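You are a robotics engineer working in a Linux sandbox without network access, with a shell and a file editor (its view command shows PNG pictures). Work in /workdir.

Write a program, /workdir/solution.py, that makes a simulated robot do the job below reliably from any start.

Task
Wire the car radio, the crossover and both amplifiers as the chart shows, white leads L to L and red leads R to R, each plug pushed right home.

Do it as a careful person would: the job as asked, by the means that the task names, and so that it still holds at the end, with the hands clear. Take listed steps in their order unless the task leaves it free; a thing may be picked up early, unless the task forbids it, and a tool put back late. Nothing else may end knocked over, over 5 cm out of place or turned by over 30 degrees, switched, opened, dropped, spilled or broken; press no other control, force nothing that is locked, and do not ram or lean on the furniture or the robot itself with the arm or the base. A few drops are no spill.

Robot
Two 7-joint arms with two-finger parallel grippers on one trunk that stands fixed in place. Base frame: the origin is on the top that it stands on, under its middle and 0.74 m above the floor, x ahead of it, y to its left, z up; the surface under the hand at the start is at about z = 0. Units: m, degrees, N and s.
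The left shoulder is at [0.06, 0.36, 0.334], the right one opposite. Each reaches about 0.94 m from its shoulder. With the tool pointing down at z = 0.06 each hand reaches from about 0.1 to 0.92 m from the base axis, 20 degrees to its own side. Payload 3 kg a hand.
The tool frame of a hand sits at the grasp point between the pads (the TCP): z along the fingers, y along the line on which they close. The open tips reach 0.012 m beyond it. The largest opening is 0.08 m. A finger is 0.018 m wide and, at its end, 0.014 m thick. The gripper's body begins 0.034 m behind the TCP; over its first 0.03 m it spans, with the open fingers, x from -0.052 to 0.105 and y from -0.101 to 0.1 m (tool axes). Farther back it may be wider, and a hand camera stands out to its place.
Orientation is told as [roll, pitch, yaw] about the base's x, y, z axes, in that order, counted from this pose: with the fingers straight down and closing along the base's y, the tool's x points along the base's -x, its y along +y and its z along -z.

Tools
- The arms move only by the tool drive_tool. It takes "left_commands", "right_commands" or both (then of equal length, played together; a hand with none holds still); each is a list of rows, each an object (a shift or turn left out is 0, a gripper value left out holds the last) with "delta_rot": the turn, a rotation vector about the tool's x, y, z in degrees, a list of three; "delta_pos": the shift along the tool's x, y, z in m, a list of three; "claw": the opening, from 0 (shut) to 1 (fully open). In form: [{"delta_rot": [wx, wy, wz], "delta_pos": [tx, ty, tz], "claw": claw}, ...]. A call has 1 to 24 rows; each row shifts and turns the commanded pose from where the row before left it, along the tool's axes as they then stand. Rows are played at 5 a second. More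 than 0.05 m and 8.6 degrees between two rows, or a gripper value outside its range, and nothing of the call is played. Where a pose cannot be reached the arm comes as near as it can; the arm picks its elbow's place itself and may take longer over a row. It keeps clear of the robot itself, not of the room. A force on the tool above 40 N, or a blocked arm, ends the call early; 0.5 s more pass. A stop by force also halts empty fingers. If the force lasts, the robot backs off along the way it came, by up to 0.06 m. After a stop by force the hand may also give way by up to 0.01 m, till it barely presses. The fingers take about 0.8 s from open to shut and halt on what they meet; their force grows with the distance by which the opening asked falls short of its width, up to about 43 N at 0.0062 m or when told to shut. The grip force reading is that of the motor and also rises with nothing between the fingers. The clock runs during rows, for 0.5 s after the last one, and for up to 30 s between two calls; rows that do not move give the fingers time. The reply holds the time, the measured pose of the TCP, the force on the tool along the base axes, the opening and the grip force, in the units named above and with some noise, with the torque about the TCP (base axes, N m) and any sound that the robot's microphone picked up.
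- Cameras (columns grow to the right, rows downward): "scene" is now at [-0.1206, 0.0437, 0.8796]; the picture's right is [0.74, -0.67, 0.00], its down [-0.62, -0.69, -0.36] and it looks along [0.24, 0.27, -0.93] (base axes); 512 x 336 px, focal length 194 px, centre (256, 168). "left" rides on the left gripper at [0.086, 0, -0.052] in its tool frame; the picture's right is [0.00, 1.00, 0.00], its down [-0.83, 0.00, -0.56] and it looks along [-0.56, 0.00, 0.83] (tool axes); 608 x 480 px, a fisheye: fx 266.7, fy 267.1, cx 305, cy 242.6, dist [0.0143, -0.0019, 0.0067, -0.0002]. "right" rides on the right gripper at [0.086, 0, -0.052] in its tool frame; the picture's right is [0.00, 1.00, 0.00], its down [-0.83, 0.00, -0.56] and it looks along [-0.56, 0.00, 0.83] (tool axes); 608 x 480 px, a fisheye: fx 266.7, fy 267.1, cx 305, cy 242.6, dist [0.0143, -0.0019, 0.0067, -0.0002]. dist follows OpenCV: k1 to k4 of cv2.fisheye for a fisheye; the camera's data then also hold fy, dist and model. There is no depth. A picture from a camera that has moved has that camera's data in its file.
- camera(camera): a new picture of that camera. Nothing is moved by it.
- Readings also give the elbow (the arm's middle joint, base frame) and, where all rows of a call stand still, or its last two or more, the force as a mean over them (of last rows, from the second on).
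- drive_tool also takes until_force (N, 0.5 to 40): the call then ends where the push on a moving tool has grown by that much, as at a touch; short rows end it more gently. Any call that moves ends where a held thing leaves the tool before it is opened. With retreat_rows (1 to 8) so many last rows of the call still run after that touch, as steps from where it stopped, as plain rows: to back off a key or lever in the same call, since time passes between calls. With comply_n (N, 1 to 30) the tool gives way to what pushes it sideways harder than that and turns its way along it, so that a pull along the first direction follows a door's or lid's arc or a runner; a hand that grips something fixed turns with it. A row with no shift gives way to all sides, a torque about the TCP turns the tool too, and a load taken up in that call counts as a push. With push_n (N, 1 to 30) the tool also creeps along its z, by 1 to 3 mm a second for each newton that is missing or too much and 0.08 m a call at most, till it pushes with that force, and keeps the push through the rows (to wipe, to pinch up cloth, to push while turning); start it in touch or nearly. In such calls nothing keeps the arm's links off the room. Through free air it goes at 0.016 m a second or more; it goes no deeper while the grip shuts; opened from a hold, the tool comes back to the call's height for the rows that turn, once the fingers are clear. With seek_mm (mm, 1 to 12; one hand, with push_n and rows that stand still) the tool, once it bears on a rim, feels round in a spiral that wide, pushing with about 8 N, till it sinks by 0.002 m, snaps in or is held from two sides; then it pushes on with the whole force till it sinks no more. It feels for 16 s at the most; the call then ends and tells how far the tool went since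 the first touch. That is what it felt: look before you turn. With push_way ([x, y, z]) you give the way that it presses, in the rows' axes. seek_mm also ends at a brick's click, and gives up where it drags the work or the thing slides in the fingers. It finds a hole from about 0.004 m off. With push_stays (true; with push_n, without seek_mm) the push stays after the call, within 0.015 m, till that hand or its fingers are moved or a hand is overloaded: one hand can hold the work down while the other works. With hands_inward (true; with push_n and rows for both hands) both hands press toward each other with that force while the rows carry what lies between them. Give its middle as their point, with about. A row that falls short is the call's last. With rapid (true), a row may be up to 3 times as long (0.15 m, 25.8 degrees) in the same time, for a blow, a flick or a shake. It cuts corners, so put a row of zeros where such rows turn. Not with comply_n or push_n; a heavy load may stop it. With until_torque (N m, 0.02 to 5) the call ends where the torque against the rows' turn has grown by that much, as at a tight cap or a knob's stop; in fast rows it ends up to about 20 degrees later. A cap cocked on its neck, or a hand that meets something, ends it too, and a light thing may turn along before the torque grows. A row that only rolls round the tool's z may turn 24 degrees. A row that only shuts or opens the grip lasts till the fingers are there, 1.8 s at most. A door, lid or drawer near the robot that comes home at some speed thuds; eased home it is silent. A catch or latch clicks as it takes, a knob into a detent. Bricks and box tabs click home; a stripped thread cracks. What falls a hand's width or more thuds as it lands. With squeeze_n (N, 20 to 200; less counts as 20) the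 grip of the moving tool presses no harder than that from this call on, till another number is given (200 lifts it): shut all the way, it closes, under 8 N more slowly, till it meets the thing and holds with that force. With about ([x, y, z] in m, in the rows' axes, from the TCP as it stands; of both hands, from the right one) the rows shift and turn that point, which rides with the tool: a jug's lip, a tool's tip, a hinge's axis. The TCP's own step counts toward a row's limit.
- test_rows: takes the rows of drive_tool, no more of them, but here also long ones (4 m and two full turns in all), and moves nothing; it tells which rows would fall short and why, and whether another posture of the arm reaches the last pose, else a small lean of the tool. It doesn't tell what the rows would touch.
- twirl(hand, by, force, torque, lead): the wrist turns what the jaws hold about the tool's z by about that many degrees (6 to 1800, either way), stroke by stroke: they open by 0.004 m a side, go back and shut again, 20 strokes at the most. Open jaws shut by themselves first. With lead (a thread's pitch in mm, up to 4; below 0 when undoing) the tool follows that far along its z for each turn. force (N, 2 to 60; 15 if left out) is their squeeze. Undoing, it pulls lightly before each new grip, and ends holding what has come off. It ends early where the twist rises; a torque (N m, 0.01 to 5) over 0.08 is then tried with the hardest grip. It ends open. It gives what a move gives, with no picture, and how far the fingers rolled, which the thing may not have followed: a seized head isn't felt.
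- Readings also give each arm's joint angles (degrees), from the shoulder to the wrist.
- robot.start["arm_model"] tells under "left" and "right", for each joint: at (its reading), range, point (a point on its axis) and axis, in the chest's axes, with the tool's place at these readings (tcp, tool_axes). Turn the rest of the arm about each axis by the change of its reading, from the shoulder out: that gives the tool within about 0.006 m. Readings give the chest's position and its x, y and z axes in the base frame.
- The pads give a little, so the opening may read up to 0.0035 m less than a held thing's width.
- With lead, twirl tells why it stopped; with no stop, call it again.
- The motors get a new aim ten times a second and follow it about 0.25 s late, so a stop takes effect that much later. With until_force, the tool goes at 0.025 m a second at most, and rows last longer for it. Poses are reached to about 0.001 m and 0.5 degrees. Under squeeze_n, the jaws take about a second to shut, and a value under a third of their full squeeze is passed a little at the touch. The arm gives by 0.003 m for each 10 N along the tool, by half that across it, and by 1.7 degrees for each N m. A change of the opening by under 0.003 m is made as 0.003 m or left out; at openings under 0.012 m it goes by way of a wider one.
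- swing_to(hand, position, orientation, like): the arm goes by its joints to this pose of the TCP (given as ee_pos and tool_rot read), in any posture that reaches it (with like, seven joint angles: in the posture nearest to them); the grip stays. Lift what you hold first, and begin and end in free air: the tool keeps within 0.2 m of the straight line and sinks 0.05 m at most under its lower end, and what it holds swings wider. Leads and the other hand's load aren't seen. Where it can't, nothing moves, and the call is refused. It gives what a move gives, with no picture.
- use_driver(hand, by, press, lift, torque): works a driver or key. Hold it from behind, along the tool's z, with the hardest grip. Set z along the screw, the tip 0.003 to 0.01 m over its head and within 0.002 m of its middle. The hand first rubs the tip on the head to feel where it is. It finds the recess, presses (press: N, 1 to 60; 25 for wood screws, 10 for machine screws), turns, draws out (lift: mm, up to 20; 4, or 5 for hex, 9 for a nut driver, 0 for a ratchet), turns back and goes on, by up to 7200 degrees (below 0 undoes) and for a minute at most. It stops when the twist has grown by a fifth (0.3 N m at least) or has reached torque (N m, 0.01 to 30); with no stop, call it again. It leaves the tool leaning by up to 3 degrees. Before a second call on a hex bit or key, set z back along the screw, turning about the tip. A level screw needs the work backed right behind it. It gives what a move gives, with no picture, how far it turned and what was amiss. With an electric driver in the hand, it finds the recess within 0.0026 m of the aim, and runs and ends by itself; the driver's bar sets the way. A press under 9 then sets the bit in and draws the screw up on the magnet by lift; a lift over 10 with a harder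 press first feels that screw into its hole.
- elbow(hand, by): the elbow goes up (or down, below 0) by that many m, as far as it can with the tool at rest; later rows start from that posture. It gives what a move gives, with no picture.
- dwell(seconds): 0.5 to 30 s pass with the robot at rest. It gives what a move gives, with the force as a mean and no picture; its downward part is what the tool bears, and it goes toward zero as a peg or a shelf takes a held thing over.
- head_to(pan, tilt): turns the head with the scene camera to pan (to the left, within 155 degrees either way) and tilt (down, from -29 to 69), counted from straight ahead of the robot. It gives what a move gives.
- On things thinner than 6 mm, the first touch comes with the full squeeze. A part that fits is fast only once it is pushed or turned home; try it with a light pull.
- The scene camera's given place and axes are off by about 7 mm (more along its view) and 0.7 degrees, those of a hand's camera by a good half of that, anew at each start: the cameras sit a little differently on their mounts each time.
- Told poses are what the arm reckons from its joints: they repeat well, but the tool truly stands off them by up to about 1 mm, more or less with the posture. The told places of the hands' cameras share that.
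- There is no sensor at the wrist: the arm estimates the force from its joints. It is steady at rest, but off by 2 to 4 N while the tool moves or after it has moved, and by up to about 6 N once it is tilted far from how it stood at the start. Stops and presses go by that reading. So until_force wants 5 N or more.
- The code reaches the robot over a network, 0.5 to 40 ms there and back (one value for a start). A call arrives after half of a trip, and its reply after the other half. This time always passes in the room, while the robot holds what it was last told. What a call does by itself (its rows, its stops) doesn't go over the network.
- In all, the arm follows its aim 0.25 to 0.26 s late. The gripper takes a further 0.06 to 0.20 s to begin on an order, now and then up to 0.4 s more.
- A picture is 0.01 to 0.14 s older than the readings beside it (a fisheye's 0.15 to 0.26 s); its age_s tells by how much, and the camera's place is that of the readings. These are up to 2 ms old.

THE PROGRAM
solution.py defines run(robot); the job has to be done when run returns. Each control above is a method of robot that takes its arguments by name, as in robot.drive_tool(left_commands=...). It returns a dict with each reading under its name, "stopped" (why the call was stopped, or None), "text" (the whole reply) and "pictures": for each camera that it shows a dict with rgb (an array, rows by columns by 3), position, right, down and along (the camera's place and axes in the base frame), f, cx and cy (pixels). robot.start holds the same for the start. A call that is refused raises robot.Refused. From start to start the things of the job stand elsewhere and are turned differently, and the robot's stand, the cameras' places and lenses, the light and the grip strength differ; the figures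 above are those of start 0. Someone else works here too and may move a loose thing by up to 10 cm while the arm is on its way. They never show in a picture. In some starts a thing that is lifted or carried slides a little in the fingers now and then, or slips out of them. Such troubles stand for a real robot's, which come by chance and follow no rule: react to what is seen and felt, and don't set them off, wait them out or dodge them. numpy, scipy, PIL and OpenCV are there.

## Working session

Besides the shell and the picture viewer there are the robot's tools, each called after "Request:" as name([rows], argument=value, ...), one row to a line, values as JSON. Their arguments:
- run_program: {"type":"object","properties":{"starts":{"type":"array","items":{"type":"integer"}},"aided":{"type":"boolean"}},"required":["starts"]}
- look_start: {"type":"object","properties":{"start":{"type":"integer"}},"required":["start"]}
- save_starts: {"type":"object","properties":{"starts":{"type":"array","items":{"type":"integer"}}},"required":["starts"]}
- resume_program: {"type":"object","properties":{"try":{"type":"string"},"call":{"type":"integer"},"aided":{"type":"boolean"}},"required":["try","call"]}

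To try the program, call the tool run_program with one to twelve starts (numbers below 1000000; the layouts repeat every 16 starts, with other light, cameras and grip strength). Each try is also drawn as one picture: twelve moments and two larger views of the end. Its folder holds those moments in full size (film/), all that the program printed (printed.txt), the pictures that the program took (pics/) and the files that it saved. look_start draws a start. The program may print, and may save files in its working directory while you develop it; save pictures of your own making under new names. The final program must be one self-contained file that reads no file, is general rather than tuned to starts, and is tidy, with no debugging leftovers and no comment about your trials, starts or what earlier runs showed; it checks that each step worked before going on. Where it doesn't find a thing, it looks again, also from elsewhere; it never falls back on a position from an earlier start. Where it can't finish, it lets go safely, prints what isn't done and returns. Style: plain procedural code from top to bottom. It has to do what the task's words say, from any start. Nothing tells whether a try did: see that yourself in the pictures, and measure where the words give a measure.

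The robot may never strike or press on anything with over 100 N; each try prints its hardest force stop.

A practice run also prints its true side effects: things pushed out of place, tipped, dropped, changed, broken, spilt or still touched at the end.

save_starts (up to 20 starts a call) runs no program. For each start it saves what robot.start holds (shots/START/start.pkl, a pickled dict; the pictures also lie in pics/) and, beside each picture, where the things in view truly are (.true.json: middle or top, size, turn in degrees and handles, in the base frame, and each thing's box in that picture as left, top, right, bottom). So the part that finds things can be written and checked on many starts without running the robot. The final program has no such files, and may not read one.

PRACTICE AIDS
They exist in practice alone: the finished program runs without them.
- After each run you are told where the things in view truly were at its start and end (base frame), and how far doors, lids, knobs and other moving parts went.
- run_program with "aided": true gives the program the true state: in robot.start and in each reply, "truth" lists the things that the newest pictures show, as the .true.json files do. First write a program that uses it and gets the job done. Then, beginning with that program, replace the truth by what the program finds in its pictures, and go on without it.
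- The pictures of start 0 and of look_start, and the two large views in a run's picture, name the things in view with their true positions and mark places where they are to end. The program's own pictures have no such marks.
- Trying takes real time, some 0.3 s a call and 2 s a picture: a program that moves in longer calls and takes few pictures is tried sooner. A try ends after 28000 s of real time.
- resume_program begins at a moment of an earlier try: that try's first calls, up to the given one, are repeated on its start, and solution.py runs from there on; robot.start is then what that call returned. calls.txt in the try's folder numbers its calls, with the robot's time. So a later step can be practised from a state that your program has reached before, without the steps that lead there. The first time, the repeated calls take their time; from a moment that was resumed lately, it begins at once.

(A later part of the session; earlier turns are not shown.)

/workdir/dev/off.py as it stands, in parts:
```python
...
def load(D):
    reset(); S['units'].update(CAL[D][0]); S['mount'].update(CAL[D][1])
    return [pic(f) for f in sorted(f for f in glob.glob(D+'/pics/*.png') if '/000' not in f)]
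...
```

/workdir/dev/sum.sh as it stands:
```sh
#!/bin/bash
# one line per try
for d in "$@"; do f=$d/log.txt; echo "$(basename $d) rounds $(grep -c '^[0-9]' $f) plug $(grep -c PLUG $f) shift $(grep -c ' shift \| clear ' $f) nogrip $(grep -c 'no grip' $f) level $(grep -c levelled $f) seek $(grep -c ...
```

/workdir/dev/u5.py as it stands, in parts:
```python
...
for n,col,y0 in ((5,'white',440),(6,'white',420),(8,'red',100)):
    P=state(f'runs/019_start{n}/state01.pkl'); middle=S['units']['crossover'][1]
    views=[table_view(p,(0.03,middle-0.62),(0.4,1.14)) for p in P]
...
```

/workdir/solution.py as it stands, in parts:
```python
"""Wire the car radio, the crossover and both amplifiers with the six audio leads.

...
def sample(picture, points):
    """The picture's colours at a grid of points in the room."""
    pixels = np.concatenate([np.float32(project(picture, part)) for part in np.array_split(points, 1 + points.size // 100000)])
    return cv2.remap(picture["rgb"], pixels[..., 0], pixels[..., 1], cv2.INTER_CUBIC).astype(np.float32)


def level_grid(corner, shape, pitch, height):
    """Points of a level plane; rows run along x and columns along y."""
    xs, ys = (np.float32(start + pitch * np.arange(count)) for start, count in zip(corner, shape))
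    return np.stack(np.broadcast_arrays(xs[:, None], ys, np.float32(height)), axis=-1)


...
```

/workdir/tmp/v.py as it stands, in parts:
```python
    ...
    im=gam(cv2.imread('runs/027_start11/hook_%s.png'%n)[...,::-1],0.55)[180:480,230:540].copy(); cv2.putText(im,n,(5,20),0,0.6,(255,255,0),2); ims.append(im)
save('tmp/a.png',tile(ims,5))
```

```bash
cd /workdir; cat src/80_acting.py; cat dev/build.sh dev/debug.py dev/watch.py; sort -k2 -n tmp/memlog.txt | tail -3
```

```text
# ---------------------------------------------------------------- handling

def holds(hand, kind):
    return HELD_WIDTH[kind][0] < reading(hand, "width") < HELD_WIDTH[kind][1]


def let_go(hand, kind):
    """Open the fingers and lift them straight off. A cord is first drawn up, so that it cannot spring up onto a finger."""
    opening = OPENING[kind]
    if kind == "cord" and holds(hand, kind) and move(hand, [raised(pose_of(hand), 0.07)], until_force=TUG_LIMIT):
        opening = 0.05
    drive(hand, [{"claw": opening / 0.08}])
    here = pose_of(hand)
    move(hand, [raised(here, max(here[2], HOVER_HEIGHT))], step=0.025)


def shake_off(hand):
    """Shake the open hand low over the middle of the table, so that a lead that hangs on a finger comes off."""
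    make_room(hand, [-0.05, 0.05])
    if move(hand, route(hand, pose_of(hand), make_pose(hand, [0.25, 0.0, 0.16], -90.0 * SIDE[hand])), opening=0.08):
        drive(hand, [{"delta_pos": [x, 0.0, 0.0]} for x in (0.05, *(-0.1, 0.1) * 4, -0.05)], rapid=True)
    log("shaken", hand, S["reply"]["stopped"], pose_of(hand).round(3))


def note_failure(grip, weight, either_hand=True):
    S["failures"].append((None if either_hand else grip["hand"], grip["pose"], weight))


def carrying_route(plan, start, above):
    """Poses that lift a lead from the start and bring it to the pose above its goal, without pulling at a socket."""
    grip = plan["grip"]
    lifted = raised(start, above[2])
    poses, tether = np.array([lifted] + route(grip["hand"], lifted, above)), leash(plan["job"], grip)
    if tether:
        offsets = poses[:, :3] - tether[0]
        poses[:, :3] = tether[0] + offsets * np.minimum(1.0, tether[1] / np.linalg.norm(offsets, axis=1, keepdims=True))
    return list(poses)


def first_in_reach(plans):
    """The first of the plans that the robot says it can follow, with the other hand out of its way."""
    for plan in plans:
        grip, above, goal = plan["grip"], plan["above"], plan["goal"]
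        hand, pose = grip["hand"], grip["pose"]
        make_room(hand, [pose[1], above[1], goal[1]])
        if in_reach(hand, route(hand, pose_of(hand), raised(pose, HOVER_HEIGHT)) + [pose] + carrying_route(plan, pose, above) + [goal]):
            return plan
        log("not in reach", hand, pose.round(3), goal.round(3))
        note_failure(grip, 0.7, either_hand=False)
    return None


def spot_from_close(grip, colour):
    """The spot to grip as the hovering hand sees it, or None if the thing is no longer there."""
    spot = grip["spot"]
    view = table_view(photograph(grip["hand"]), spot[:2] - 0.09, (0.18, 0.18))
    if grip["kind"] == "plug":
        for _ in range(4):
            spot, score = settled([view], colour, spot, 0.0)
        log("close score %.2f" % score)
        return spot if score > 0.35 else None
    offsets = np.array(list(itertools.product(np.arange(-0.008, 0.0081, 0.0005), range(-15, 16, 5))))
    spots = spot + offsets @ [[*unit_vector(spot[3] + 90.0), 0.0, 0.0], [0.0, 0.0, 0.0, 1.0]]
    scores = cord_score(view, colour, spots) - 15.0 * np.abs(offsets[:, 0])
    log("close score %.2f" % scores.max())
    return spots[scores.argmax()] if scores.max() > 0.35 else None


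def bear_on(hand, direction, distance, force, stuck_force):
    """Push in short steps till the hand has gone this far or bears with this force; give the row that eases off again.

    The lesser force ends the push where the hand gets no farther, and 10 N do once a plug has snapped in.
    """
    step = 0.002 * axes_of(pose_of(hand)).T @ direction
    drive(hand, [{}, {}])
    start, at_rest, travel = pose_of(hand)[:3], np.array(reading(hand, "force")), [0.0]
    trace = []
    while travel[-1] < distance and 0.002 * len(travel) < distance + 0.012:
        if not drive(hand, [{"delta_pos": step.tolist()}, {}, {}]):
            return {}
        felt = (at_rest - reading(hand, "force")) @ direction
        travel.append((pose_of(hand)[:3] - start) @ direction)
        trace.append("%.1f:%d%s" % (1000 * (travel[-1] - distance), felt, "*" * ("snap" in S["heard"])))
        stuck = len(travel) > 2 and travel[-1] - travel[-3] < 0.0005
        if felt > (10.0 if "snap" in S["heard"] else stuck_force if stuck else force):
            break
    log("push" if direction[2] == 0 else "press", *trace)
    return {"delta_pos": (step * (travel[-1] / 0.002 - len(travel) + 1)).tolist()}


def come_down(hand, pose):
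    """Lower the open hand to the pose with care; how far above it the hand has stopped."""
    if pose_of(hand)[2] > pose[2] + 0.03:
        move(hand, [raised(pose, pose[2] + 0.025)], step=0.02)
    move(hand, [pose], step=0.004, until_force=10)
    return pose_of(hand)[2] - pose[2]


def close_on(hand, kind, pose):
    """Come down to the pose and shut the fingers; True if they hold a thing of this kind."""
    if come_down(hand, pose) < (0.003 if kind == "plug" else 0.0015):
        drive(hand, [{"claw": 0.0}], squeeze_n=200 if kind == "plug" else 20)
        if holds(hand, kind):
            return True
    log("no grip", (pose_of(hand) - pose)[:3].round(4), reading(hand, "width"))
    let_go(hand, kind)
    return False


def close_and_level(hand, pose):
    """Take a plug lightly by the fingertips and press it onto the table, so that it turns level; True if it is then held firmly."""
    S["heard"] = ""
    for rise in (0.0075, 0.004):
        come_down(hand, raised(pose, pose[2] + rise))
        drive(hand, [{"claw": 0.06}], squeeze_n=20)
        log("light grip at %.4f" % pose_of(hand)[2], reading(hand, "width"))
        if holds(hand, "plug") and reading(hand, "width") > 0.0103:
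            ease_off = bear_on(hand, np.array([0.0, 0.0, -1.0]), pose_of(hand)[2] - 0.012, 20.0, 20.0)
            seated = pose_of(hand)[2] < pose[2] + 0.004
            if seated:
                drive(hand, [{"claw": 0.0}, {}], squeeze_n=200)
            log("levelled at %.4f" % pose_of(hand)[2], reading(hand, "width"), reading(hand, "gripper_force"))
            drive(hand, [ease_off])
            if seated and holds(hand, "plug"):
                return True
        drive(hand, [{"claw": OPENING["plug"] / 0.08}])
    let_go(hand, "plug")
    return False


def take(grip, colour, level=False):
    """Look again from close by and grip, levelling the plug if that is asked; the hold that this gives, or None."""
    hand, kind = grip["hand"], grip["kind"]
    if not move(hand, route(hand, pose_of(hand), raised(grip["pose"], grip["spot"][2] + 0.085)), opening=OPENING[kind]):
        log("hover not reached", S["reply"]["stopped"], pose_of(hand).round(3))
        note_failure(grip, 1.0, either_hand=False)
        return None
    spot = spot_from_close(grip, colour)
    if spot is not None:
        pose = grip_poses(kind, spot, grip["style"][None])[0][0]
        pose = make_pose(hand, pose[:3], *pose[:2:-1])
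        if close_and_level(hand, pose) if level else close_on(hand, kind, pose):
            here = pose_of(hand)
            log("took", kind, "moved by", ((spot - grip["spot"]) * [1000, 1000, 1000, 1]).round(1), reading(hand, "width"))
            if level:
                spot[2] = max(PLUG_RADIUS, here[2] - 0.0105)
            return {"place": axes_of(here).T @ (spot[:3] - here[:3]) * [1, 0, 1], "reverse": grip["reverse"], "pitch": here[4], "from": here}
    note_failure(grip, 0.8)
    return None


def carry(plan, above, goal):
    """Bring what the hand holds over the other leads and down to the goal, unless its cord tugs; True if it is still held there."""
    hand, kind = plan["grip"]["hand"], plan["grip"]["kind"]
    arrived = (move(hand, carrying_route(plan, pose_of(hand), above), until_force=TUG_LIMIT) and holds(hand, kind)
               and move(hand, [goal], until_force=TUG_LIMIT))
    if not arrived:
        log("carry ended", S["reply"]["stopped"], pose_of(hand).round(3), reading(hand, "width"))
    return arrived and holds(hand, kind)


def set_down(hand, kind):
    """Lower what the hand may still hold over the open table, and let go."""
    here = pose_of(hand)
    if holds(hand, kind) and here[2] > SET_DOWN_HEIGHT[kind] + 0.005:
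        low = in_the_open(hand, raised(here, SET_DOWN_HEIGHT[kind]))
        low[0] = min(low[0], front_line() - 0.06 - 0.06 * abs(np.sin(np.radians(low[5]))))
        move(hand, [raised(low, here[2])], until_force=TUG_LIMIT)
        move(hand, [raised(pose_of(hand), low[2])], step=0.006, until_force=10)
    let_go(hand, kind)


def shift_lead(plan):
    grip = plan["grip"]
    S["clearings"] += "clears" in plan
    if take(grip, plan["job"]["lead"]["colour"]):
        S["shifts"].append(plan["job"]["socket"])
        arrived = carry(plan, plan["above"], plan["goal"])
        set_down(grip["hand"], grip["kind"])
        note_failure(grip, 0.3 if arrived else 1.0)


def push_on(hand, socket, stuck_force):
    """Push the held plug on toward the socket till it bears hard, and ease off again."""
    mouth, yaw = socket_place(socket)
    forward = np.array([*unit_vector(yaw), 0.0])
    drive(hand, [bear_on(hand, forward, (mouth - pose_of(hand)[:3]) @ forward - 0.011, 20.0, stuck_force)])


def push_home(hand, socket, hold):
    """Set the pin on the socket and push, feeling round for the hole if need be; True if the plug snapped in.

    There is no further try once the plug has slid back between the fingers.
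    """
    S["heard"] = ""
    for lift, feel in ((0.0, False), (0.0, True), (0.005, True)):
        ready = socket_pose(hand, socket, hold, 0.002) + [0.0, 0.0, lift, 0.0, 0.0, 0.0]
        for step in (0.005, 0.002):
            move(hand, [ready], step=step)
        if feel:
            way = axes_of(ready).T @ [*unit_vector(socket_place(socket)[1]), 0.0]
            drive(hand, [{}, {}, {}], push_n=10, push_way=way.tolist(), seek_mm=6)
            log("seek", S["reply"].get("heard"), ((pose_of(hand) - ready)[:3] * 1000).round(1), (S["reply"]["stopped"] or "")[30:70])
        push_on(hand, socket, 16.0 if feel else 10.0)
        if "snap" in S["heard"] or not holds(hand, "plug"):
            break
        back = pose_of(hand)
        slid = back[0] > ready[0] + BODY_TO_TIP - BODY_TO_MOUTH + 0.005
        back[0] = ready[0] - 0.006
        move(hand, [back], step=0.005)
        if slid:
            break
    return "snap" in S["heard"]


def is_propped(end):
    """Whether the cord seems to hold the rear of this plug up off the table."""
    return end["spot"][2] > 0.0105 or end["cord"][:7, 2].max() > 0.0145


def plug_in(plan):
    """Take a plug to its socket and push it home; if it will not go in, put it back where it lay."""
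    hand, socket = plan["grip"]["hand"], plan["job"]["socket"]
    log("heights", plan["job"]["end"]["spot"][2].round(4), (1000 * plan["job"]["end"]["cord"][:8, 2]).round())
    hold = take(plan["grip"], socket[1], is_propped(plan["job"]["end"]) or any(missed == socket for _, missed in S["misses"]))
    if hold is None:
        return
    before = socket_pose(hand, socket, hold, 0.012)
    if carry(plan, raised(before, HOVER_HEIGHT), before):
        snapped = push_home(hand, socket, hold)
        if snapped or not holds(hand, "plug"):
            S["plugged"].append(socket)
            S["gaps"][socket] = 0.0
            if snapped:
                S["sure"].add(socket)
            let_go(hand, "plug")
            return
        S["misses"].append((hand, socket))
        carry(plan, raised(hold["from"], HOVER_HEIGHT), raised(hold["from"], SET_DOWN_HEIGHT["plug"]))
    note_failure(plan["grip"], 0.4, either_hand=False)
    set_down(hand, "plug")


def draw_out(socket, distance):
    """Grip the plug that stands in this socket and draw it back by this distance; the hand that holds it, or None."""
    hands = sorted(HANDS, key=lambda hand: abs(socket_place(socket)[0][1] - SHOULDER[hand][1]))
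    for hand, reverse in itertools.product(hands, (False, True)):
        home = home_pose(hand, socket, reverse)
        if home is not None:
            pose = home - [0.004, 0.0, 0.0, 0.0, 0.0, 0.0]
            make_room(hand, [pose[1]])
            if move(hand, route(hand, pose_of(hand), raised(pose, HOVER_HEIGHT)), opening=OPENING["plug"]):
                if not close_on(hand, "plug", pose):
                    return None
                others = S["sure"] - {socket}
                move(hand, [pose_of(hand) - [distance, 0.0, 0.0, 0.0, 0.0, 0.0]], step=0.003)
                S["sure"] = others
                return hand
    return None


def reseat(socket, distance):
    """Draw a plug that may not be home back by this distance, and push it in hard."""
    hand = draw_out(socket, distance)
    if hand:
        S["heard"] = ""
        push_on(hand, socket, 16.0)
        S["sure"].add(socket)
        S["gaps"][socket] = 0.0
        let_go(hand, "plug")


def unplug(socket):
    """Draw a plug out of its socket and lay it down in front of it."""
    hand = draw_out(socket, 0.025)
    if hand:
        set_down(hand, "plug")
        S["plugged"].remove(socket)


# ---------------------------------------------------------------- the job

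def review_sockets(views):
    """Look at the plugs in the sockets; give those that may not be home, and forget those that have come out.

    A plug that has snapped in is forgotten only when it is missed twice. Each mending leaves less doubt about a small gap.
    """
    text = []
    for socket in list(S["plugged"]):
        gap = seat_gap(views, socket)
        text.append("%s%s:%s" % (socket[0][:3], socket[1][0], "NONE" if gap is None else "%.1f" % (1000 * gap)))
        if gap is None:
            if socket not in S["sure"]:
                S["plugged"].remove(socket)
            S["sure"].discard(socket)
        elif -0.002 < gap < 0.008:
            S["gaps"][socket] = gap
            if gap < HOME_GAP:
                S["sure"].add(socket)
    log("gaps", *text)
    return [socket for socket in S["plugged"]
            if socket not in S["sure"] or S["gaps"][socket] > HOME_GAP + 0.001 * S["mended"].count(socket)]


def unfinished_sockets(leads):
    """The sockets whose lead does not end in the socket that the chart names, the one plugged last first."""
    wrong = [end["socket"] for lead in leads for end, other in (lead["ends"], lead["ends"][::-1])
             if end and end["socket"] and (other and other["socket"]) != partner_of(end["socket"])]
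    return [socket for socket in S["plugged"][::-1] if socket in wrong]


def choose_plan(views, leads):
    """The best thing to do next that the robot can reach, or None."""
    map_obstacles(views, leads)
    for lead in leads:
        for end in lead["ends"]:
            if end and not end["socket"]:
                end["grips"] = grips_at(lead, "plug", end["spot"]) if is_seen(end) else []
    for course in courses(leads)[:10]:
        plan = first_in_reach(plans_for(course)[:5])
        if plan:
            return plan
    return None


def put_right(doubtful, unfinished):
    """Mend what has been mended least: reseat a doubtful plug, or take out one that is stubborn or in the wrong socket."""
    socket = min(doubtful + unfinished, key=S["mended"].count)
    S["mended"].append(socket)
    log("put right", socket, socket in doubtful)
    if socket in doubtful and S["mended"].count(socket) % 3:
        reseat(socket, 0.0 if S["mended"].count(socket) == 1 else 0.006)
    else:
        unplug(socket)


def wire_up():
    """Survey and act, one plug at a time; give the sockets that are not wired as the chart shows."""
    sockets = [(pair, colour) for link in CHART for pair in link for colour in COLOURS]
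    idle, unseen, last_hand = 0, 12, None
    for count in itertools.count():
        views = survey(0.025 * ((count + 1) % 3 - 1))
        doubtful, leads = review_sockets(views), trace_leads(views)
        S["pairs seen"] = [np.array([end["spot"][:2] for end in lead["ends"]]) for lead in leads if lead["margin"] > 20 and all(lead["ends"])]
        unfinished = unfinished_sockets(leads)
        wanting = [socket for socket in sockets if socket not in S["plugged"] or socket in doubtful + unfinished]
        if not wanting or count == MOST_ROUNDS or idle == 6:
            show(views, leads, None)
            return wanting
        unseen_before, unseen = unseen, sum(not is_seen(end) for lead in leads for end in lead["ends"])
        snagged = last_hand and unseen > unseen_before
        plan = None if snagged else choose_plan(views, leads)
        show(views, leads, plan)
        idle = 0 if plan or snagged else idle + 1
        if snagged:
            shake_off(last_hand)
        elif plan and plan["plugs in"]:
            plug_in(plan)
        elif plan:
            shift_lead(plan)
        elif idle % 3 == 2 and unseen:
            for hand in HANDS:
                shake_off(hand)
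        elif idle > 2 and doubtful + unfinished:
            put_right(doubtful, unfinished)
            idle = 1
        else:
            S["failures"].clear()
        last_hand = plan and plan["grip"]["hand"]
        del views, leads, plan


def run(robot):
    S.update({"robot": robot, "reply": robot.start, "heard": "", "mount": {hand: np.zeros(6) for hand in HANDS}, "units": {},
              "plugged": [], "sure": set(), "gaps": {}, "mended": [], "pairs seen": [], "failures": [], "misses": [], "shifts": [], "clearings": 0})
    if not (find_units() and measure_sockets()):
        print("Not done: the units and their sockets were not found, so nothing is wired.")
        return
    wanting = wire_up()
    if wanting:
        print("Not done: these sockets are not wired as the chart shows:", ", ".join(" ".join(socket) for socket in wanting))
    else:
        print("All six leads are wired and every plug is home.")
#!/bin/bash
cd /workdir; cat src/*.py "$@" > solution.py; python3 -m py_compile solution.py


import pickle, time
np.set_printoptions(suppress=True, linewidth=200)
DBG = {"round": 0, "notes": [], "expect": None}
def log(*a):
    with open("log.txt", "a") as f: print("   ", *a, file=f)
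def note(hand, hold, socket):
    pass
def show(views, leads, plan):
    DBG["round"] += 1
    st = {k: v for k, v in S.items() if k not in ("robot", "reply")} | {"pictures": [v["picture"] for v in views], "calls": getattr(S["robot"], "calls", 0)}
    pickle.dump(st, open("state%02d.pkl" % DBG["round"], "wb"))
    corner = views[0]["corner"]; grid = level_grid(corner, (410, 1212), 0.001, 0.006)
    nearest = np.argmin([np.linalg.norm(grid - np.float32(v["picture"]["position"]), axis=-1) for v in views], axis=0)
    im = np.choose(nearest[..., None], [np.uint8(np.clip(sample(v["picture"], grid), 0, 255)) for v in views])
    im = np.uint8(255 * (np.arange(256) / 255) ** 0.7)[im].copy()
    px = lambda q: np.ascontiguousarray(np.round((np.asarray(q)[..., :2] - corner) * 1000).astype(np.int32)[..., ::-1])
    pt = lambda q: tuple(px(q).tolist())
    for k, lead in enumerate(leads):
        col = [(0, 0, 255), (0, 200, 255), (255, 0, 255)][k % 3]
        for end in lead["ends"]:
            if end and not end["socket"]: cv2.circle(im, pt(end["spot"][:2] + 0.03 * unit_vector(end["spot"][3])), 3, col, -1)
        for end in lead["ends"][:1] if lead["cost"] < LOST_CORD else lead["ends"]:
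            if end:
                for q in end["cord"][::2]: cv2.circle(im, pt(q), 1, col, -1)
    if DBG["expect"] is not None:
        cv2.circle(im, pt(DBG["expect"]), 14, (255, 255, 255), 1); DBG["expect"] = None
    text = "%d t=%d c=%d in=%d" % (DBG["round"], S["reply"]["clock"], st["calls"], len(S["plugged"]))
    if plan:
        g = plan["grip"]; spot = g["pose"][None, [0, 1, 2, 5]]
        cv2.polylines(im, [px(patch(spot, (-9, 9), (-25, 25))[0][[0, 1, 3, 2]])], True, (0, 255, 0) if g["hand"] == "left" else (255, 128, 0), 2)
        cv2.arrowedLine(im, pt(g["pose"]), pt(plan["goal"]), (255, 255, 0), 1, tipLength=0.05)
        if "expect" in plan:
            DBG["expect"] = plan["expect"]
            cv2.arrowedLine(im, *[pt(q) for q in patch(plan["expect"][None], (-20, 25), (0,))[0]], (0, 0, 255), 2, tipLength=0.3)
        text += " %s %s b%.2f %s %s cost %.1f %s %s %s" % (g["hand"], g["kind"], g["behind"], g["pose"][[0, 1, 2, 5]].round(3).tolist(), g["style"].tolist(), plan["cost"],
                                                      "PLUG" if plan["plugs in"] else "clear" if "clears" in plan else "shift", "/".join(plan["job"]["socket"]), plan["goal"][[0, 1, 5]].round(2).tolist())
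    cv2.putText(im, text, (5, 16), 0, 0.5, (255, 255, 0), 1)
    cv2.imwrite("round%02d.png" % DBG["round"], im[..., ::-1])
    with open("log.txt", "a") as f:
        print(text, "|", " ".join("%s%d/%d" % (l["colour"][0], l["cost"], l["margin"]) for l in leads), file=f)

import pickle, re, time
np.set_printoptions(suppress=True, linewidth=200)
def log(*a):
    with open("log.txt", "a") as f: print("   ", *a, file=f)
class Watched:
    def __init__(self, robot):
        self.robot, self.start, self.Refused, self.press, self.calls = robot, robot.start, robot.Refused, 0, 0
        self.robot_room = type("R", (), {})()
    def __getattr__(self, name):
        def call(**kw):
            try:
                r = getattr(self.robot, name)(**kw)
            except self.Refused as e:
                log("  !", name, "refused", str(e)[:150]); raise
            self.calls += 1
            m = re.search(r"trunk or arm so far: (\d+)", r["text"])
            tag = "  ! call %d t=%s %s" % (self.calls, r.get("clock"), name)
            if m and int(m.group(1)) > self.press:
                self.press = int(m.group(1)); log(tag, "ARM PRESS", self.press, r.get("left_ee_pos"), r.get("right_ee_pos"), r.get("left_joint angles"), r.get("right_joint angles"))
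            if "left_elbow" in r and S.get("units"):
                room = wall_line() - r["left_elbow"][1]
                if room < getattr(self.robot_room, "v", 0.11) - 0.004: self.robot_room.v = room; log(tag, "elbow to wall %.3f" % room, r["left_ee_pos"], r["left_joint angles"])
            if r.get("heard") and "snap" not in str(r["heard"]): log(tag, "heard", r["heard"])
            if r.get("stopped") and "as much as was asked" not in r["stopped"]: log(tag, r["stopped"][:130])
            for line in r["text"].split("\n"):
                if "out of reach" in line or "fall short" in line: log(tag, line[:190])
            return r
        return call
real_run = run
def run(robot):
    real_run(Watched(robot))
11:22:36 3357 626 411 354 441 482 428 537 386 370 
11:23:21 3390 594 411 363 448 482 399 537 404 370 
11:22:21 3414 570 411 354 454 482 407 537 386 378 
```

```bash
cd /workdir; for n in 100 110 120 130 140; do echo -n "$n: "; cat src/*.py | awk -v n=$n 'length>n' | wc -l; done; python3 -m black --version; python3 -m pyflakes --version; python3 -m yapf --version; python3 -m ruff --version; ls shots | tr '\n' ' '; ls shots/1 shots/1/pics 2>/dev/null | head -20; ls runs/034_start63 | head -20; cat dev/sum.sh
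```

```text
100: 215
110: 132
120: 66
130: 29
140: 8
0 1 10 11 12 13 14 15 2 3 4 5 6 7 8 9 shots/1:
pics
start.pkl

shots/1/pics:
000_left.json
000_left.png
000_left.true.json
000_right.json
000_right.png
000_right.true.json
000_scene.json
000_scene.png
000_scene.true.json
calls.txt
film
film.png
log.txt
pics
printed.txt
round01.png
round02.png
round03.png
round04.png
round05.png
round06.png
round07.png
round08.png
round09.png
round10.png
round11.png
round12.png
round13.png
round14.png
#!/bin/bash
# one line per try
for d in "$@"; do f=$d/log.txt; echo "$(basename $d) rounds $(grep -c '^[0-9]' $f) plug $(grep -c PLUG $f) shift $(grep -c ' shift \| clear ' $f) nogrip $(grep -c 'no grip' $f) level $(grep -c levelled $f) seek $(grep -c '^ *seek' $f) pop $(grep -c 'heard.*pop' $f) thud $(grep -c 'heard.*thud' $f) stop40 $(grep -c '! .*40 N' $f) carry $(grep -c 'carry ended' $f) shake $(grep -c shaken $f) mend $(grep -c "put right" $f) arm $(grep -c 'ARM PRESS' $f) | $(tail -1 $d/printed.txt | cut -c1-90)"; done
python3.13: No module named black
python3.13: No module named pyflakes
python3.13: No module named yapf
python3.13: No module named ruff
```

```bash
cd /workdir; grep -v "^    push\|close score\|heights\|took\|gaps" runs/034_start63/log.txt | cut -c1-200 | head -120
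```

```text
1 t=56 c=45 in=0 left plug b0.00 [0.361, 0.048, 0.016, -87.0] [0.0, 0.0, 0.0, 5.0] cost 0.5 PLUG high/red [0.36, 0.26, 0.05] | w5/147 w5/146 w7/146 r6/148 r5/148 r3/150
2 t=116 c=83 in=1 left plug b0.00 [0.322, 0.098, 0.015, -81.0] [0.0, 0.0, 0.0, 2.5] cost 0.4 PLUG treble/red [0.36, 0.04, 0.2] | w5/182 w5/181 w12/181 r10/163 r5/163 r3/165
      ! call 105 t=154.8 drive_tool stopped in row 3 (left hand): it sank and bears again, or is held from two sides; the commanded pose is now the measured one
    seek None [10.8  1.8  0. ] it sank and bears again, or is held from
3 t=187 c=129 in=2 right cord b0.38 [0.303, 0.27, 0.012, 137.0] [0.0, 0.0, 0.0, 0.0] cost 2.4 shift treble/white [0.26, 0.36, 137.0] | w4/168 w4/168 w6/168 r11/243 r5/191 r3/191
      ! call 140 t=250.7 drive_tool right hand out of reach, approached as far as the arm can: row 1 (row 1: the arm would meet the other arm; short by 0.02 m and 0.0 degrees)
      ! call 141 t=251.4 drive_tool right hand out of reach, approached as far as the arm can: row 1 (row 1: the arm would meet the other arm; short by 0.02 m and 0.0 degrees)
4 t=273 c=155 in=2 right cord b0.08 [0.289, 0.332, 0.012, 125.8] [0.0, 180.0, 0.0, 0.0] cost 2.5 shift high/white [0.28, 0.34, 95.8] | w6/168 w5/168 w5/169 r12/261 r6/189 r4/189
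      ! call 167 t=302.8 drive_tool right hand out of reach, approached as far as the arm can: row 3 (row 3: the arm would meet the other arm; short by 0.03 m and 0.0 degrees)
5 t=325 c=181 in=2 right cord b0.14 [0.201, 0.216, 0.012, 128.0] [0.0, 180.0, 0.0, 0.0] cost 3.1 shift treble/white [0.12, 0.16, 158.0] | w5/188 w6/188 w5/188 r13/258 r7/187 r4/187
      ! call 186 t=334.0 drive_tool stopped in row 7 (right hand): the force on the tool passed its limit at 40 N (the readings are from after the stop); the commande
      ! call 193 t=361.7 drive_tool right hand out of reach, approached as far as the arm can: row 3 (row 3: the arm would meet the other arm; short by 0.016 m and 0.0 degrees)
6 t=383 c=207 in=2 right cord b0.07 [0.233, 0.229, 0.012, -24.8] [0.0, 0.0, 0.0, 0.0] cost 2.4 shift high/white [0.24, 0.15, -24.8] | w5/168 w6/168 w5/168 r9/264 r6/189 r4/189
7 t=429 c=233 in=2 left plug b0.00 [0.231, 0.054, 0.013, -52.8] [0.0, 0.0, 0.0, 0.0] cost 0.0 PLUG high/white [0.36, 0.29, 0.05] | w5/94 w80/94 w5/94 r10/263 r6/189 r4/189
8 t=494 c=272 in=3 left plug b0.00 [0.283, 0.152, 0.014, -85.2] [0.0, 0.0, 0.0, 0.0] cost 6.9 PLUG treble/white [0.36, 0.07, 0.2] | w9/164 w5/164 w5/164 r10/263 r5/190 r3/190
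    light grip at 0.0215 0.0108
    press -8.2:2 -7.2:6 -6.9:12 -6.4:16 -5.8:20
    levelled at 0.0178 0.011 19.5
    light grip at 0.0171 0.011
    press -5.0:5 -4.9:12 -4.4:14 -3.3:17 -2.1:20
    levelled at 0.0141 0.0108 31.2
      ! call 312 t=554.6 drive_tool stopped in row 3 (left hand): it sank and bears again, or is held from two sides; the commanded pose is now the measured one
    seek None [11.8  2.   0.2] it sank and bears again, or is held from
9 t=582 c=334 in=4 left plug b0.00 [0.312, -0.051, 0.016, -123.0] [0.0, 180.0, 0.0, 5.0] cost 0.6 PLUG low/red [0.36, 0.17, -179.95] | w11/242 w5/189 w4/189 r11/263 r5/190 r3/190
10 t=645 c=370 in=5 left cord b0.08 [0.316, -0.017, 0.012, -37.2] [0.0, 0.0, 0.0, 0.0] cost 1.7 shift bass/red [0.25, -0.05, -7.2] | w12/262 w4/190 w5/190 r12/142 r5/142 r5/169
11 t=684 c=395 in=5 right plug b0.00 [0.302, -0.081, 0.014, -43.8] [-0.004, 0.0, 0.0, 0.0] cost 0.3 PLUG bass/red [0.36, -0.15, 0.03] | w12/262 w4/190 w5/190 r12/212 r5/168 r5/168
      ! call 416 t=725.3 drive_tool stopped in row 3 (right hand): it sank and bears again, or is held from two sides; the commanded pose is now the measured one
    seek None [9.9 0.9 1.2]  it sank and bears again, or is held fro
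12 t=758 c=441 in=6 left cord b0.08 [0.185, -0.084, 0.012, -124.2] [0.0, 180.0, 0.0, 0.0] cost 1.9 shift bass/white [0.16, -0.09, -154.2] | w11/263 w4/190 w5/190 r12/262 r7/247 r4/247
13 t=807 c=467 in=6 left plug b0.00 [0.232, -0.063, 0.014, 7.2] [0.0, 0.0, 0.0, 0.0] cost 0.1 PLUG low/white [0.36, 0.21, 0.05] | w11/243 w5/169 w5/169 r12/261 r7/267 r5/261
14 t=874 c=506 in=7 right cord b0.09 [0.179, 0.175, 0.012, 114.0] [0.0, 180.0, 0.0, 0.0] cost 2.4 shift bass/white [0.12, 0.06, 174.0] | w11/205 w7/167 w5/167 r13/260 r6/267 r5/260
15 t=927 c=532 in=7 left plug b0.00 [0.192, 0.041, 0.014, -30.0] [0.0, 0.0, 0.0, 0.0] cost 0.2 PLUG bass/white [0.36, -0.12, 0.03] | w14/222 w7/167 w4/167 r16/256 r7/265 r6/256
16 t=982 c=570 in=8 left cord b0.20 [0.167, 0.61, 0.014, -62.2] [0.0, 0.0, -9.0, 0.0] cost 3.6 shift radio/white [0.13, 0.69, -2.2] | w11/262 w9/244 w5/244 r13/262 r12/263 r4/262
17 t=1045 c=595 in=8 left cord b0.24 [0.388, 0.654, 0.012, -31.8] [0.0, 165.0, 0.0, 0.0] cost 3.5 shift in/red [0.1, 0.66, 58.2] | w15/175 w10/180 w69/175 r15/257 r13/258 r7/257
18 t=1109 c=620 in=8 left cord b0.15 [0.16, 0.683, 0.012, -101.6] [0.0, 0.0, 0.0, 0.0] cost 3.1 shift radio/white [0.18, 0.68, -41.6] | w17/253 w9/260 w9/253 r15/240 r13/242 r4/240
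19 t=1164 c=645 in=8 left cord b0.12 [0.171, 0.695, 0.012, 44.8] [0.0, 0.0, 0.0, 0.0] cost 2.5 shift in/white [0.17, 0.67, 14.8] | w15/236 w8/242 w8/236 r16/256 r13/258 r7/256
20 t=1216 c=670 in=8 left cord b0.04 [0.264, 0.602, 0.013, -24.0] [0.0, 0.0, 0.0, 0.0] cost 3.6 shift radio/white [0.29, 0.56, -24.0] | w14/238 w9/243 w7/238 r16/253 r14/255 r10/253
21 t=1257 c=696 in=8 left plug b0.00 [0.327, 0.544, 0.013, -18.0] [0.0, 0.0, 0.0, 0.0] cost 0.1 PLUG radio/white [0.36, 0.53, 0.27] | w17/236 w9/244 w6/236 r15/254 r13/257 r9/254
      ! call 717 t=1297.1 drive_tool stopped in row 3 (left hand): it sank and bears again, or is held from two sides; the commanded pose is now the measured one
    seek None [ 9.6  1.1 -3.5] it sank and bears again, or is held from
    seek None [ 5.4 -0.9  6.4] 
22 t=1353 c=752 in=8 left plug b0.00 [0.286, 0.681, 0.013, 43.2] [0.0, 0.0, 0.0, 0.0] cost 0.1 PLUG in/white [0.36, 0.37, 0.05] | w16/257 w9/264 w5/257 r15/258 r14/260 r5/258
      ! call 758 t=1368.3 drive_tool stopped in row 1 (left hand): the held thing left the tool; the commanded pose is now the measured one
    light grip at 0.0239 0.0037
    light grip at 0.0182 0.0108
    press -6.0:6 -6.0:11 -5.9:16 -5.4:19 -4.0:20
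    levelled at 0.0159 0.0106 36.0
23 t=1431 c=802 in=9 left plug b0.00 [0.361, 0.546, 0.016, 51.0] [0.0, 0.0, 0.0, -5.0] cost 1.0 PLUG radio/white [0.36, 0.53, 0.27] | w11/278 w8/281 w9/278 r13/262 r11/264 r4/262
    light grip at 0.0237 0.0051
    light grip at 0.0198 0.0108
    press -7.4:4 -6.9:8 -6.3:15 -6.2:17 -4.8:20
    levelled at 0.0167 0.0106 36.1
24 t=1495 c=850 in=10 left cord b0.21 [0.07, 0.64, 0.014, -95.0] [0.0, 0.0, -9.0, 0.0] cost 4.1 shift in/red [0.13, 0.65, -35.0] | w16/269 w10/269 w11/311 r16/259 r14/261 r4/259
25 t=1563 c=875 in=10 left cord b0.21 [0.205, 0.618, 0.012, -18.8] [0.0, 0.0, 0.0, 0.0] cost 3.0 shift radio/red [0.12, 0.65, 11.2] | w16/334 w9/334 w9/334 r16/204 r13/207 r39/204
      ! call 881 t=1578.7 drive_tool stopped in row 1 (left hand): the force on the tool passed its limit at 40 N (the readings are from after the stop); the commanded
    no grip [-0.0012 -0.001   0.    ] 0.0112
26 t=1597 c=898 in=10 left cord b0.16 [0.148, 0.612, 0.014, -111.0] [0.0, 0.0, -9.0, 0.0] cost 3.2 shift radio/red [0.13, 0.66, 9.0] | w15/334 w9/334 w9/334 r16/257 r13/260 r6/257
27 t=1656 c=923 in=10 left plug b0.00 [0.184, 0.653, 0.014, 165.0] [0.0, 0.0, 0.0, 0.0] cost 0.3 PLUG in/red [0.36, 0.34, 0.05] | w17/268 w10/268 w10/332 r15/193 r14/195 r50/193
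    light grip at 0.0202 0.0048
    light grip at 0.0184 0.0048
28 t=1698 c=949 in=10 left plug b0.00 [0.28, 0.676, 0.014, 59.0] [0.0, 20.0, 0.0, 0.0] cost 0.5 PLUG radio/red [0.36, 0.5, 0.27] | w16/333 w10/333 w9/333 r16/238 r13/241 r5/238
      ! call 967 t=1744.4 drive_tool stopped in row 3 (left hand): it sank and bears again, or is held from two sides; the commanded pose is now the measured one
    seek None [-0.2  0.8  2.8] it sank and bears again, or is held from
    seek None [ 0.8  1.9 -1.3] 
29 t=1805 c=1001 in=10 left cord b0.08 [0.263, 0.599, 0.012, 47.0] [0.0, 0.0, 0.0, 0.0] cost 3.2 shift in/red [0.25, 0.61, 17.0] | w16/333 w10/333 w9/333 r16/236 r13/239 r7/236
    no grip [-0.0001  0.0003  0.0032] 0.0158
30 t=1832 c=1022 in=10 left cord b0.17 [0.185, 0.56, 0.015, 31.0] [0.0, 0.0, 24.0, 0.0] cost 3.4 shift radio/red [0.16, 0.61, 1.0] | w16/325 w11/325 w10/332 r16/256 r13/260 r6/256
31 t=1890 c=1047 in=10 left cord b0.13 [0.214, 0.637, 0.012, 18.0] [0.0, 0.0, 0.0, 0.0] cost 3.6 shift in/red [0.13, 0.68, -42.0] | w17/266 w10/266 w9/332 r16/223 r13/225 r20/223
    no grip [0.     0.0001 0.0005] 0.0044
32 t=1922 c=1069 in=10 left cord b0.10 [0.235, 0.676, 0.012, 27.8] [0.0, 0.0, 0.0, 0.0] cost 3.0 shift in/red [0.13, 0.68, -32.2] | w16/332 w10/332 w10/332 r16/236 r14/238 r7/236
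33 t=1969 c=1094 in=10 left plug b0.00 [0.191, 0.68, 0.013, -7.2] [0.0, 0.0, 0.0, 0.0] cost 0.6 PLUG radio/red [0.36, 0.5, 0.27] | w17/267 w9/267 w10/332 r16/226 r13/230 r16/226
      ! call 1100 t=1983.9 drive_tool stopped in row 1 (left hand): the held thing left the tool; the commanded pose is now the measured one
    light grip at 0.0237 0.0057
    light grip at 0.0176 0.011
    press -5.5:6 -5.4:13 -4.7:17 -4.2:19 -1.7:20
    levelled at 0.0137 0.0108 36.3
34 t=2042 c=1143 in=11 left plug b0.00 [0.271, 0.656, 0.014, 120.0] [0.0, 0.0, 0.0, 0.0] cost 0.0 PLUG in/red [0.36, 0.34, 0.05] | w12/337 w9/338 w10/337 r13/276 r11/278 r9/276
35 t=2108 c=1179 in=12 | w11/335 w8/337 w13/335 r14/245 r11/248 r80/245
```

```bash
cd /workdir; sed -n '182,192p' runs/034_start63/calls.txt | cut -c1-700; echo; sed -n '879,884p' runs/034_start63/calls.txt | cut -c1-600; grep -h "40 N" runs/03[1-4]_*/log.txt | cut -c1-140; cat runs/034_start63/printed.txt | tail -5
```

```text
182 329.6 s drive_tool
183 330.7 s dwell
184 330.7 s camera
185 331.8 s drive_tool
186 334.0 s drive_tool
187 335.8 s drive_tool
188 348.4 s drive_tool
189 356.4 s drive_tool
190 358.6 s drive_tool
191 359.9 s drive_tool
192 360.6 s drive_tool

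879 1576.0 s drive_tool
880 1577.9 s drive_tool
881 1578.7 s drive_tool
882 1579.7 s drive_tool
883 1581.6 s drive_tool
884 1583.3 s drive_tool
      ! call 159 t=244.5 drive_tool stopped in row 3 (right hand): the force on the tool passed its limit at 40 N (the readings are from aft
      ! call 427 t=768.9 drive_tool stopped in row 7 (right hand): the force on the tool passed its limit at 40 N (the readings are from aft
      ! call 454 t=823.5 drive_tool stopped in row 1 (left hand): the force on the tool passed its limit at 40 N (the readings are from afte
      ! call 349 t=619.5 drive_tool stopped in row 1 (left hand): the force on the tool passed its limit at 40 N (the readings are from afte
      ! call 81 t=144.2 drive_tool stopped in row 7 (right hand): the force on the tool passed its limit at 40 N (the readings are from afte
      ! call 313 t=545.7 drive_tool stopped in row 7 (left hand): the force on the tool passed its limit at 40 N (the readings are from afte
      ! call 473 t=889.2 drive_tool stopped in row 7 (right hand): the force on the tool passed its limit at 40 N (the readings are from aft
      ! call 271 t=404.4 drive_tool stopped in row 1 (left hand): the force on the tool passed its limit at 40 N (the readings are from afte
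      ! call 667 t=1258.0 drive_tool stopped in row 3 (left hand): the force on the tool passed its limit at 40 N (the readings are from aft
      ! call 907 t=1760.7 drive_tool stopped in row 7 (right hand): the force on the tool passed its limit at 40 N (the readings are from af
      ! call 689 t=1311.4 drive_tool stopped in row 7 (right hand): the force on the tool passed its limit at 40 N (the readings are from af
      ! call 186 t=334.0 drive_tool stopped in row 7 (right hand): the force on the tool passed its limit at 40 N (the readings are from aft
      ! call 881 t=1578.7 drive_tool stopped in row 1 (left hand): the force on the tool passed its limit at 40 N (the readings are from aft
All six leads are wired and every plug is home.
```

```bash
cd /workdir; python3 - <<'E'
import json
for k in (1,):
    for cam in ('scene','left','right'):
        t=json.load(open(f'shots/{k}/pics/000_{cam}.true.json'))
        print(cam, json.dumps(t)[:1500])
E
ls runs/034_start63/film | head -20; ls runs/034_start63/pics | head; ls runs/034_start63/pics | wc -l; du -sh runs; df -h /workdir | tail -1
```

```text
scene {"time_s": 0.0, "things": [{"name": "white audio lead", "centre": [0.238, 0.452, 0.003], "corners": [[0.193, 0.352, 0.006], [0.236, 0.342, 0.006], [0.275, 0.538, 0.002], [0.245, 0.547, 0.002]], "top_z": 0.006, "box": [160, 160, 199, 182]}, {"name": "white plug", "centre": [0.188, 0.331, 0.006], "size": [0.012, 0.012, 0.046], "yaw": -28.0, "tilt": 90, "foot_top_z": [0.0, 0.012]}, {"name": "white plug", "centre": [0.231, 0.322, 0.006], "size": [0.012, 0.012, 0.046], "yaw": -28.0, "tilt": 90, "foot_top_z": [0.0, 0.012]}, {"name": "red audio lead", "centre": [0.287, 0.384, 0.003], "corners": [[0.268, 0.27, 0.006], [0.308, 0.287, 0.006], [0.313, 0.478, 0.002], [0.276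, 0.473, 0.002]], "top_z": 0.006, "box": [176, 155, 214, 172]}, {"name": "red plug", "centre": [0.277, 0.25, 0.006], "size": [0.012, 0.012, 0.046], "yaw": -154.0, "tilt": 90, "foot_top_z": [0.0, 0.012]}, {"name": "red plug", "centre": [0.317, 0.268, 0.006], "size": [0.012, 0.012, 0.046], "yaw": 17.0, "tilt": 90, "foot_top_z": [0.0, 0.012]}, {"name": "white audio lead", "centre": [0.288, 0.136, 0.005], "corners": [[0.258, 0.225, 0.011], [0.295, 0.033, 0.006], [0.33, 0.029, 0.006], [0.289, 0.229, 0.009]], "top_z": 0.011, "box": [222, 167, 265, 178]}, {"name": "white plug", "centre": [0.301, 0.013, 0.006], "size": [0.012, 0.012, 0.046], "yaw": -161.0, "tilt": 90, "foot_top_z": [-0.001, 0.013]}, {"name": "white plug", "centre": [0.336, 0.009, 0.006], "size": [0.012, 0.012, 0.046], "yaw": -162.0, "tilt": 90, "foot_top_z": [
left {"time_s": 0.0, "things": [{"name": "white audio lead", "centre": [0.238, 0.452, 0.003], "corners": [[0.193, 0.352, 0.006], [0.236, 0.342, 0.006], [0.275, 0.538, 0.002], [0.245, 0.547, 0.002]], "top_z": 0.006, "box": [312, -36, 463, 45]}, {"name": "white plug", "centre": [0.188, 0.331, 0.006], "size": [0.012, 0.012, 0.046], "yaw": -28.0, "tilt": 90, "foot_top_z": [0.0, 0.012], "box": [285, -42, 321, -31]}, {"name": "white plug", "centre": [0.231, 0.322, 0.006], "size": [0.012, 0.012, 0.046], "yaw": -28.0, "tilt": 90, "foot_top_z": [0.0, 0.012], "box": [278, -15, 314, -4]}, {"name": "red audio lead", "centre": [0.287, 0.384, 0.003], "corners": [[0.268, 0.27, 0.006], [0.308, 0.287, 0.006], [0.313, 0.478, 0.002], [0.276, 0.473, 0.002]], "top_z": 0.006, "box": [253, 9, 418, 62]}, {"name": "red plug", "centre": [0.277, 0.25, 0.006], "size": [0.012, 0.012, 0.046], "yaw": -154.0, "tilt": 90, "foot_top_z": [0.0, 0.012], "box": [230, 14, 260, 31]}, {"name": "red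 plug", "centre": [0.317, 0.268, 0.006], "size": [0.012, 0.012, 0.046], "yaw": 17.0, "tilt": 90, "foot_top_z": [0.0, 0.012], "box": [241, 40, 273, 58]}, {"name": "white audio lead", "centre": [0.288, 0.136, 0.005], "corners": [[0.258, 0.225, 0.011], [0.295, 0.033, 0.006], [0.33, 0.029, 0.006], [0.289, 0.229, 0.009]], "top_z": 0.011, "box": [104, 5, 236, 89]}, {"name": "white plug", "centre": [0.301, 0.013, 0.006], "size": [0.012, 0.012, 0.046], "yaw": -161.0, "tilt": 90, "foot_top_z": [-0.001, 0.013], "box": [94, 61, 115, 80]},
right {"time_s": 0.0, "things": [{"name": "white audio lead", "centre": [0.238, 0.452, 0.003], "corners": [[0.193, 0.352, 0.006], [0.236, 0.342, 0.006], [0.275, 0.538, 0.002], [0.245, 0.547, 0.002]], "top_z": 0.006}, {"name": "white plug", "centre": [0.188, 0.331, 0.006], "size": [0.012, 0.012, 0.046], "yaw": -28.0, "tilt": 90, "foot_top_z": [0.0, 0.012]}, {"name": "white plug", "centre": [0.231, 0.322, 0.006], "size": [0.012, 0.012, 0.046], "yaw": -28.0, "tilt": 90, "foot_top_z": [0.0, 0.012], "box": [548, -4, 559, 10]}, {"name": "red audio lead", "centre": [0.287, 0.384, 0.003], "corners": [[0.268, 0.27, 0.006], [0.308, 0.287, 0.006], [0.313, 0.478, 0.002], [0.276, 0.473, 0.002]], "top_z": 0.006, "box": [528, 3, 584, 67]}, {"name": "red plug", "centre": [0.277, 0.25, 0.006], "size": [0.012, 0.012, 0.046], "yaw": -154.0, "tilt": 90, "foot_top_z": [0.0, 0.012], "box": [513, 0, 547, 29]}, {"name": "red plug", "centre": [0.317, 0.268, 0.006], "size": [0.012, 0.012, 0.046], "yaw": 17.0, "tilt": 90, "foot_top_z": [0.0, 0.012], "box": [520, 26, 551, 53]}, {"name": "white audio lead", "centre": [0.288, 0.136, 0.005], "corners": [[0.258, 0.225, 0.011], [0.295, 0.033, 0.006], [0.33, 0.029, 0.006], [0.289, 0.229, 0.009]], "top_z": 0.011, "box": [395, -46,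 548, 54]}, {"name": "white plug", "centre": [0.301, 0.013, 0.006], "size": [0.012, 0.012, 0.046], "yaw": -161.0, "tilt": 90, "foot_top_z": [-0.001, 0.013], "box": [382, -21, 420, -2]}, {"name": "white plug", "centre": [0.336, 0.009, 0.006]
00_0s.png
01_47s.png
02_104s.png
03_174s.png
04_308s.png
05_481s.png
06_745s.png
07_928s.png
08_1149s.png
09_1413s.png
10_1744s.png
11_2108s.png
000_left.json
000_left.png
000_right.json
000_right.png
000_scene.json
000_scene.png
004_left.json
004_left.png
007_right.json
007_right.png
370
11G	runs
/dev/vda        252G   12G   70G  15% /
```

```bash
cd /workdir; python3 - <<'E'
import glob, re, pickle, cv2, numpy as np, os
exec(open('solution.py').read().split('import pickle, time')[0])
latest={}
for d in sorted(glob.glob('runs/0*_start*')):
    if os.path.exists(d+'/state01.pkl') and int(d[5:8])>=24: latest[int(d.split('start')[1])%16]=d
print(latest)
tiles=[]
for k in sorted(latest):
    st=pickle.load(open(latest[k]+'/state01.pkl','rb'))
    yc=st['units']['crossover'][1]
    grid=level_grid((0.385,yc-0.53),(270,1000),0.001,0.05)
    pics=st['pictures'][1:]
    nearest=np.argmin([np.abs(grid[...,1]-p['position'][1]) for p in pics],axis=0)
    im=np.choose(nearest[...,None],[np.uint8(np.clip(sample(p,grid),0,255)) for p in pics])[::-1,::-1]
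    im=cv2.resize(np.ascontiguousarray(im),None,fx=0.7,fy=0.7,interpolation=cv2.INTER_AREA)
    cv2.putText(im,str(k),(3,16),0,0.6,(255,255,0),2); tiles.append(im)
while len(tiles)%2: tiles.append(tiles[0]*0)
cv2.imwrite('tmp/a.png',np.vstack([np.hstack(tiles[i:i+2]) for i in range(0,len(tiles),2)])[...,::-1])
E
```

```text
{0: 'runs/031_start32', 1: 'runs/031_start33', 2: 'runs/031_start34', 3: 'runs/031_start35', 4: 'runs/034_start52', 5: 'runs/031_start37', 6: 'runs/032_start38', 8: 'runs/031_start40', 9: 'runs/032_start41', 10: 'runs/034_start58', 11: 'runs/034_start59', 13: 'runs/034_start61', 7: 'runs/034_start55', 12: 'runs/034_start60', 14: 'runs/034_start62', 15: 'runs/034_start63'}
```

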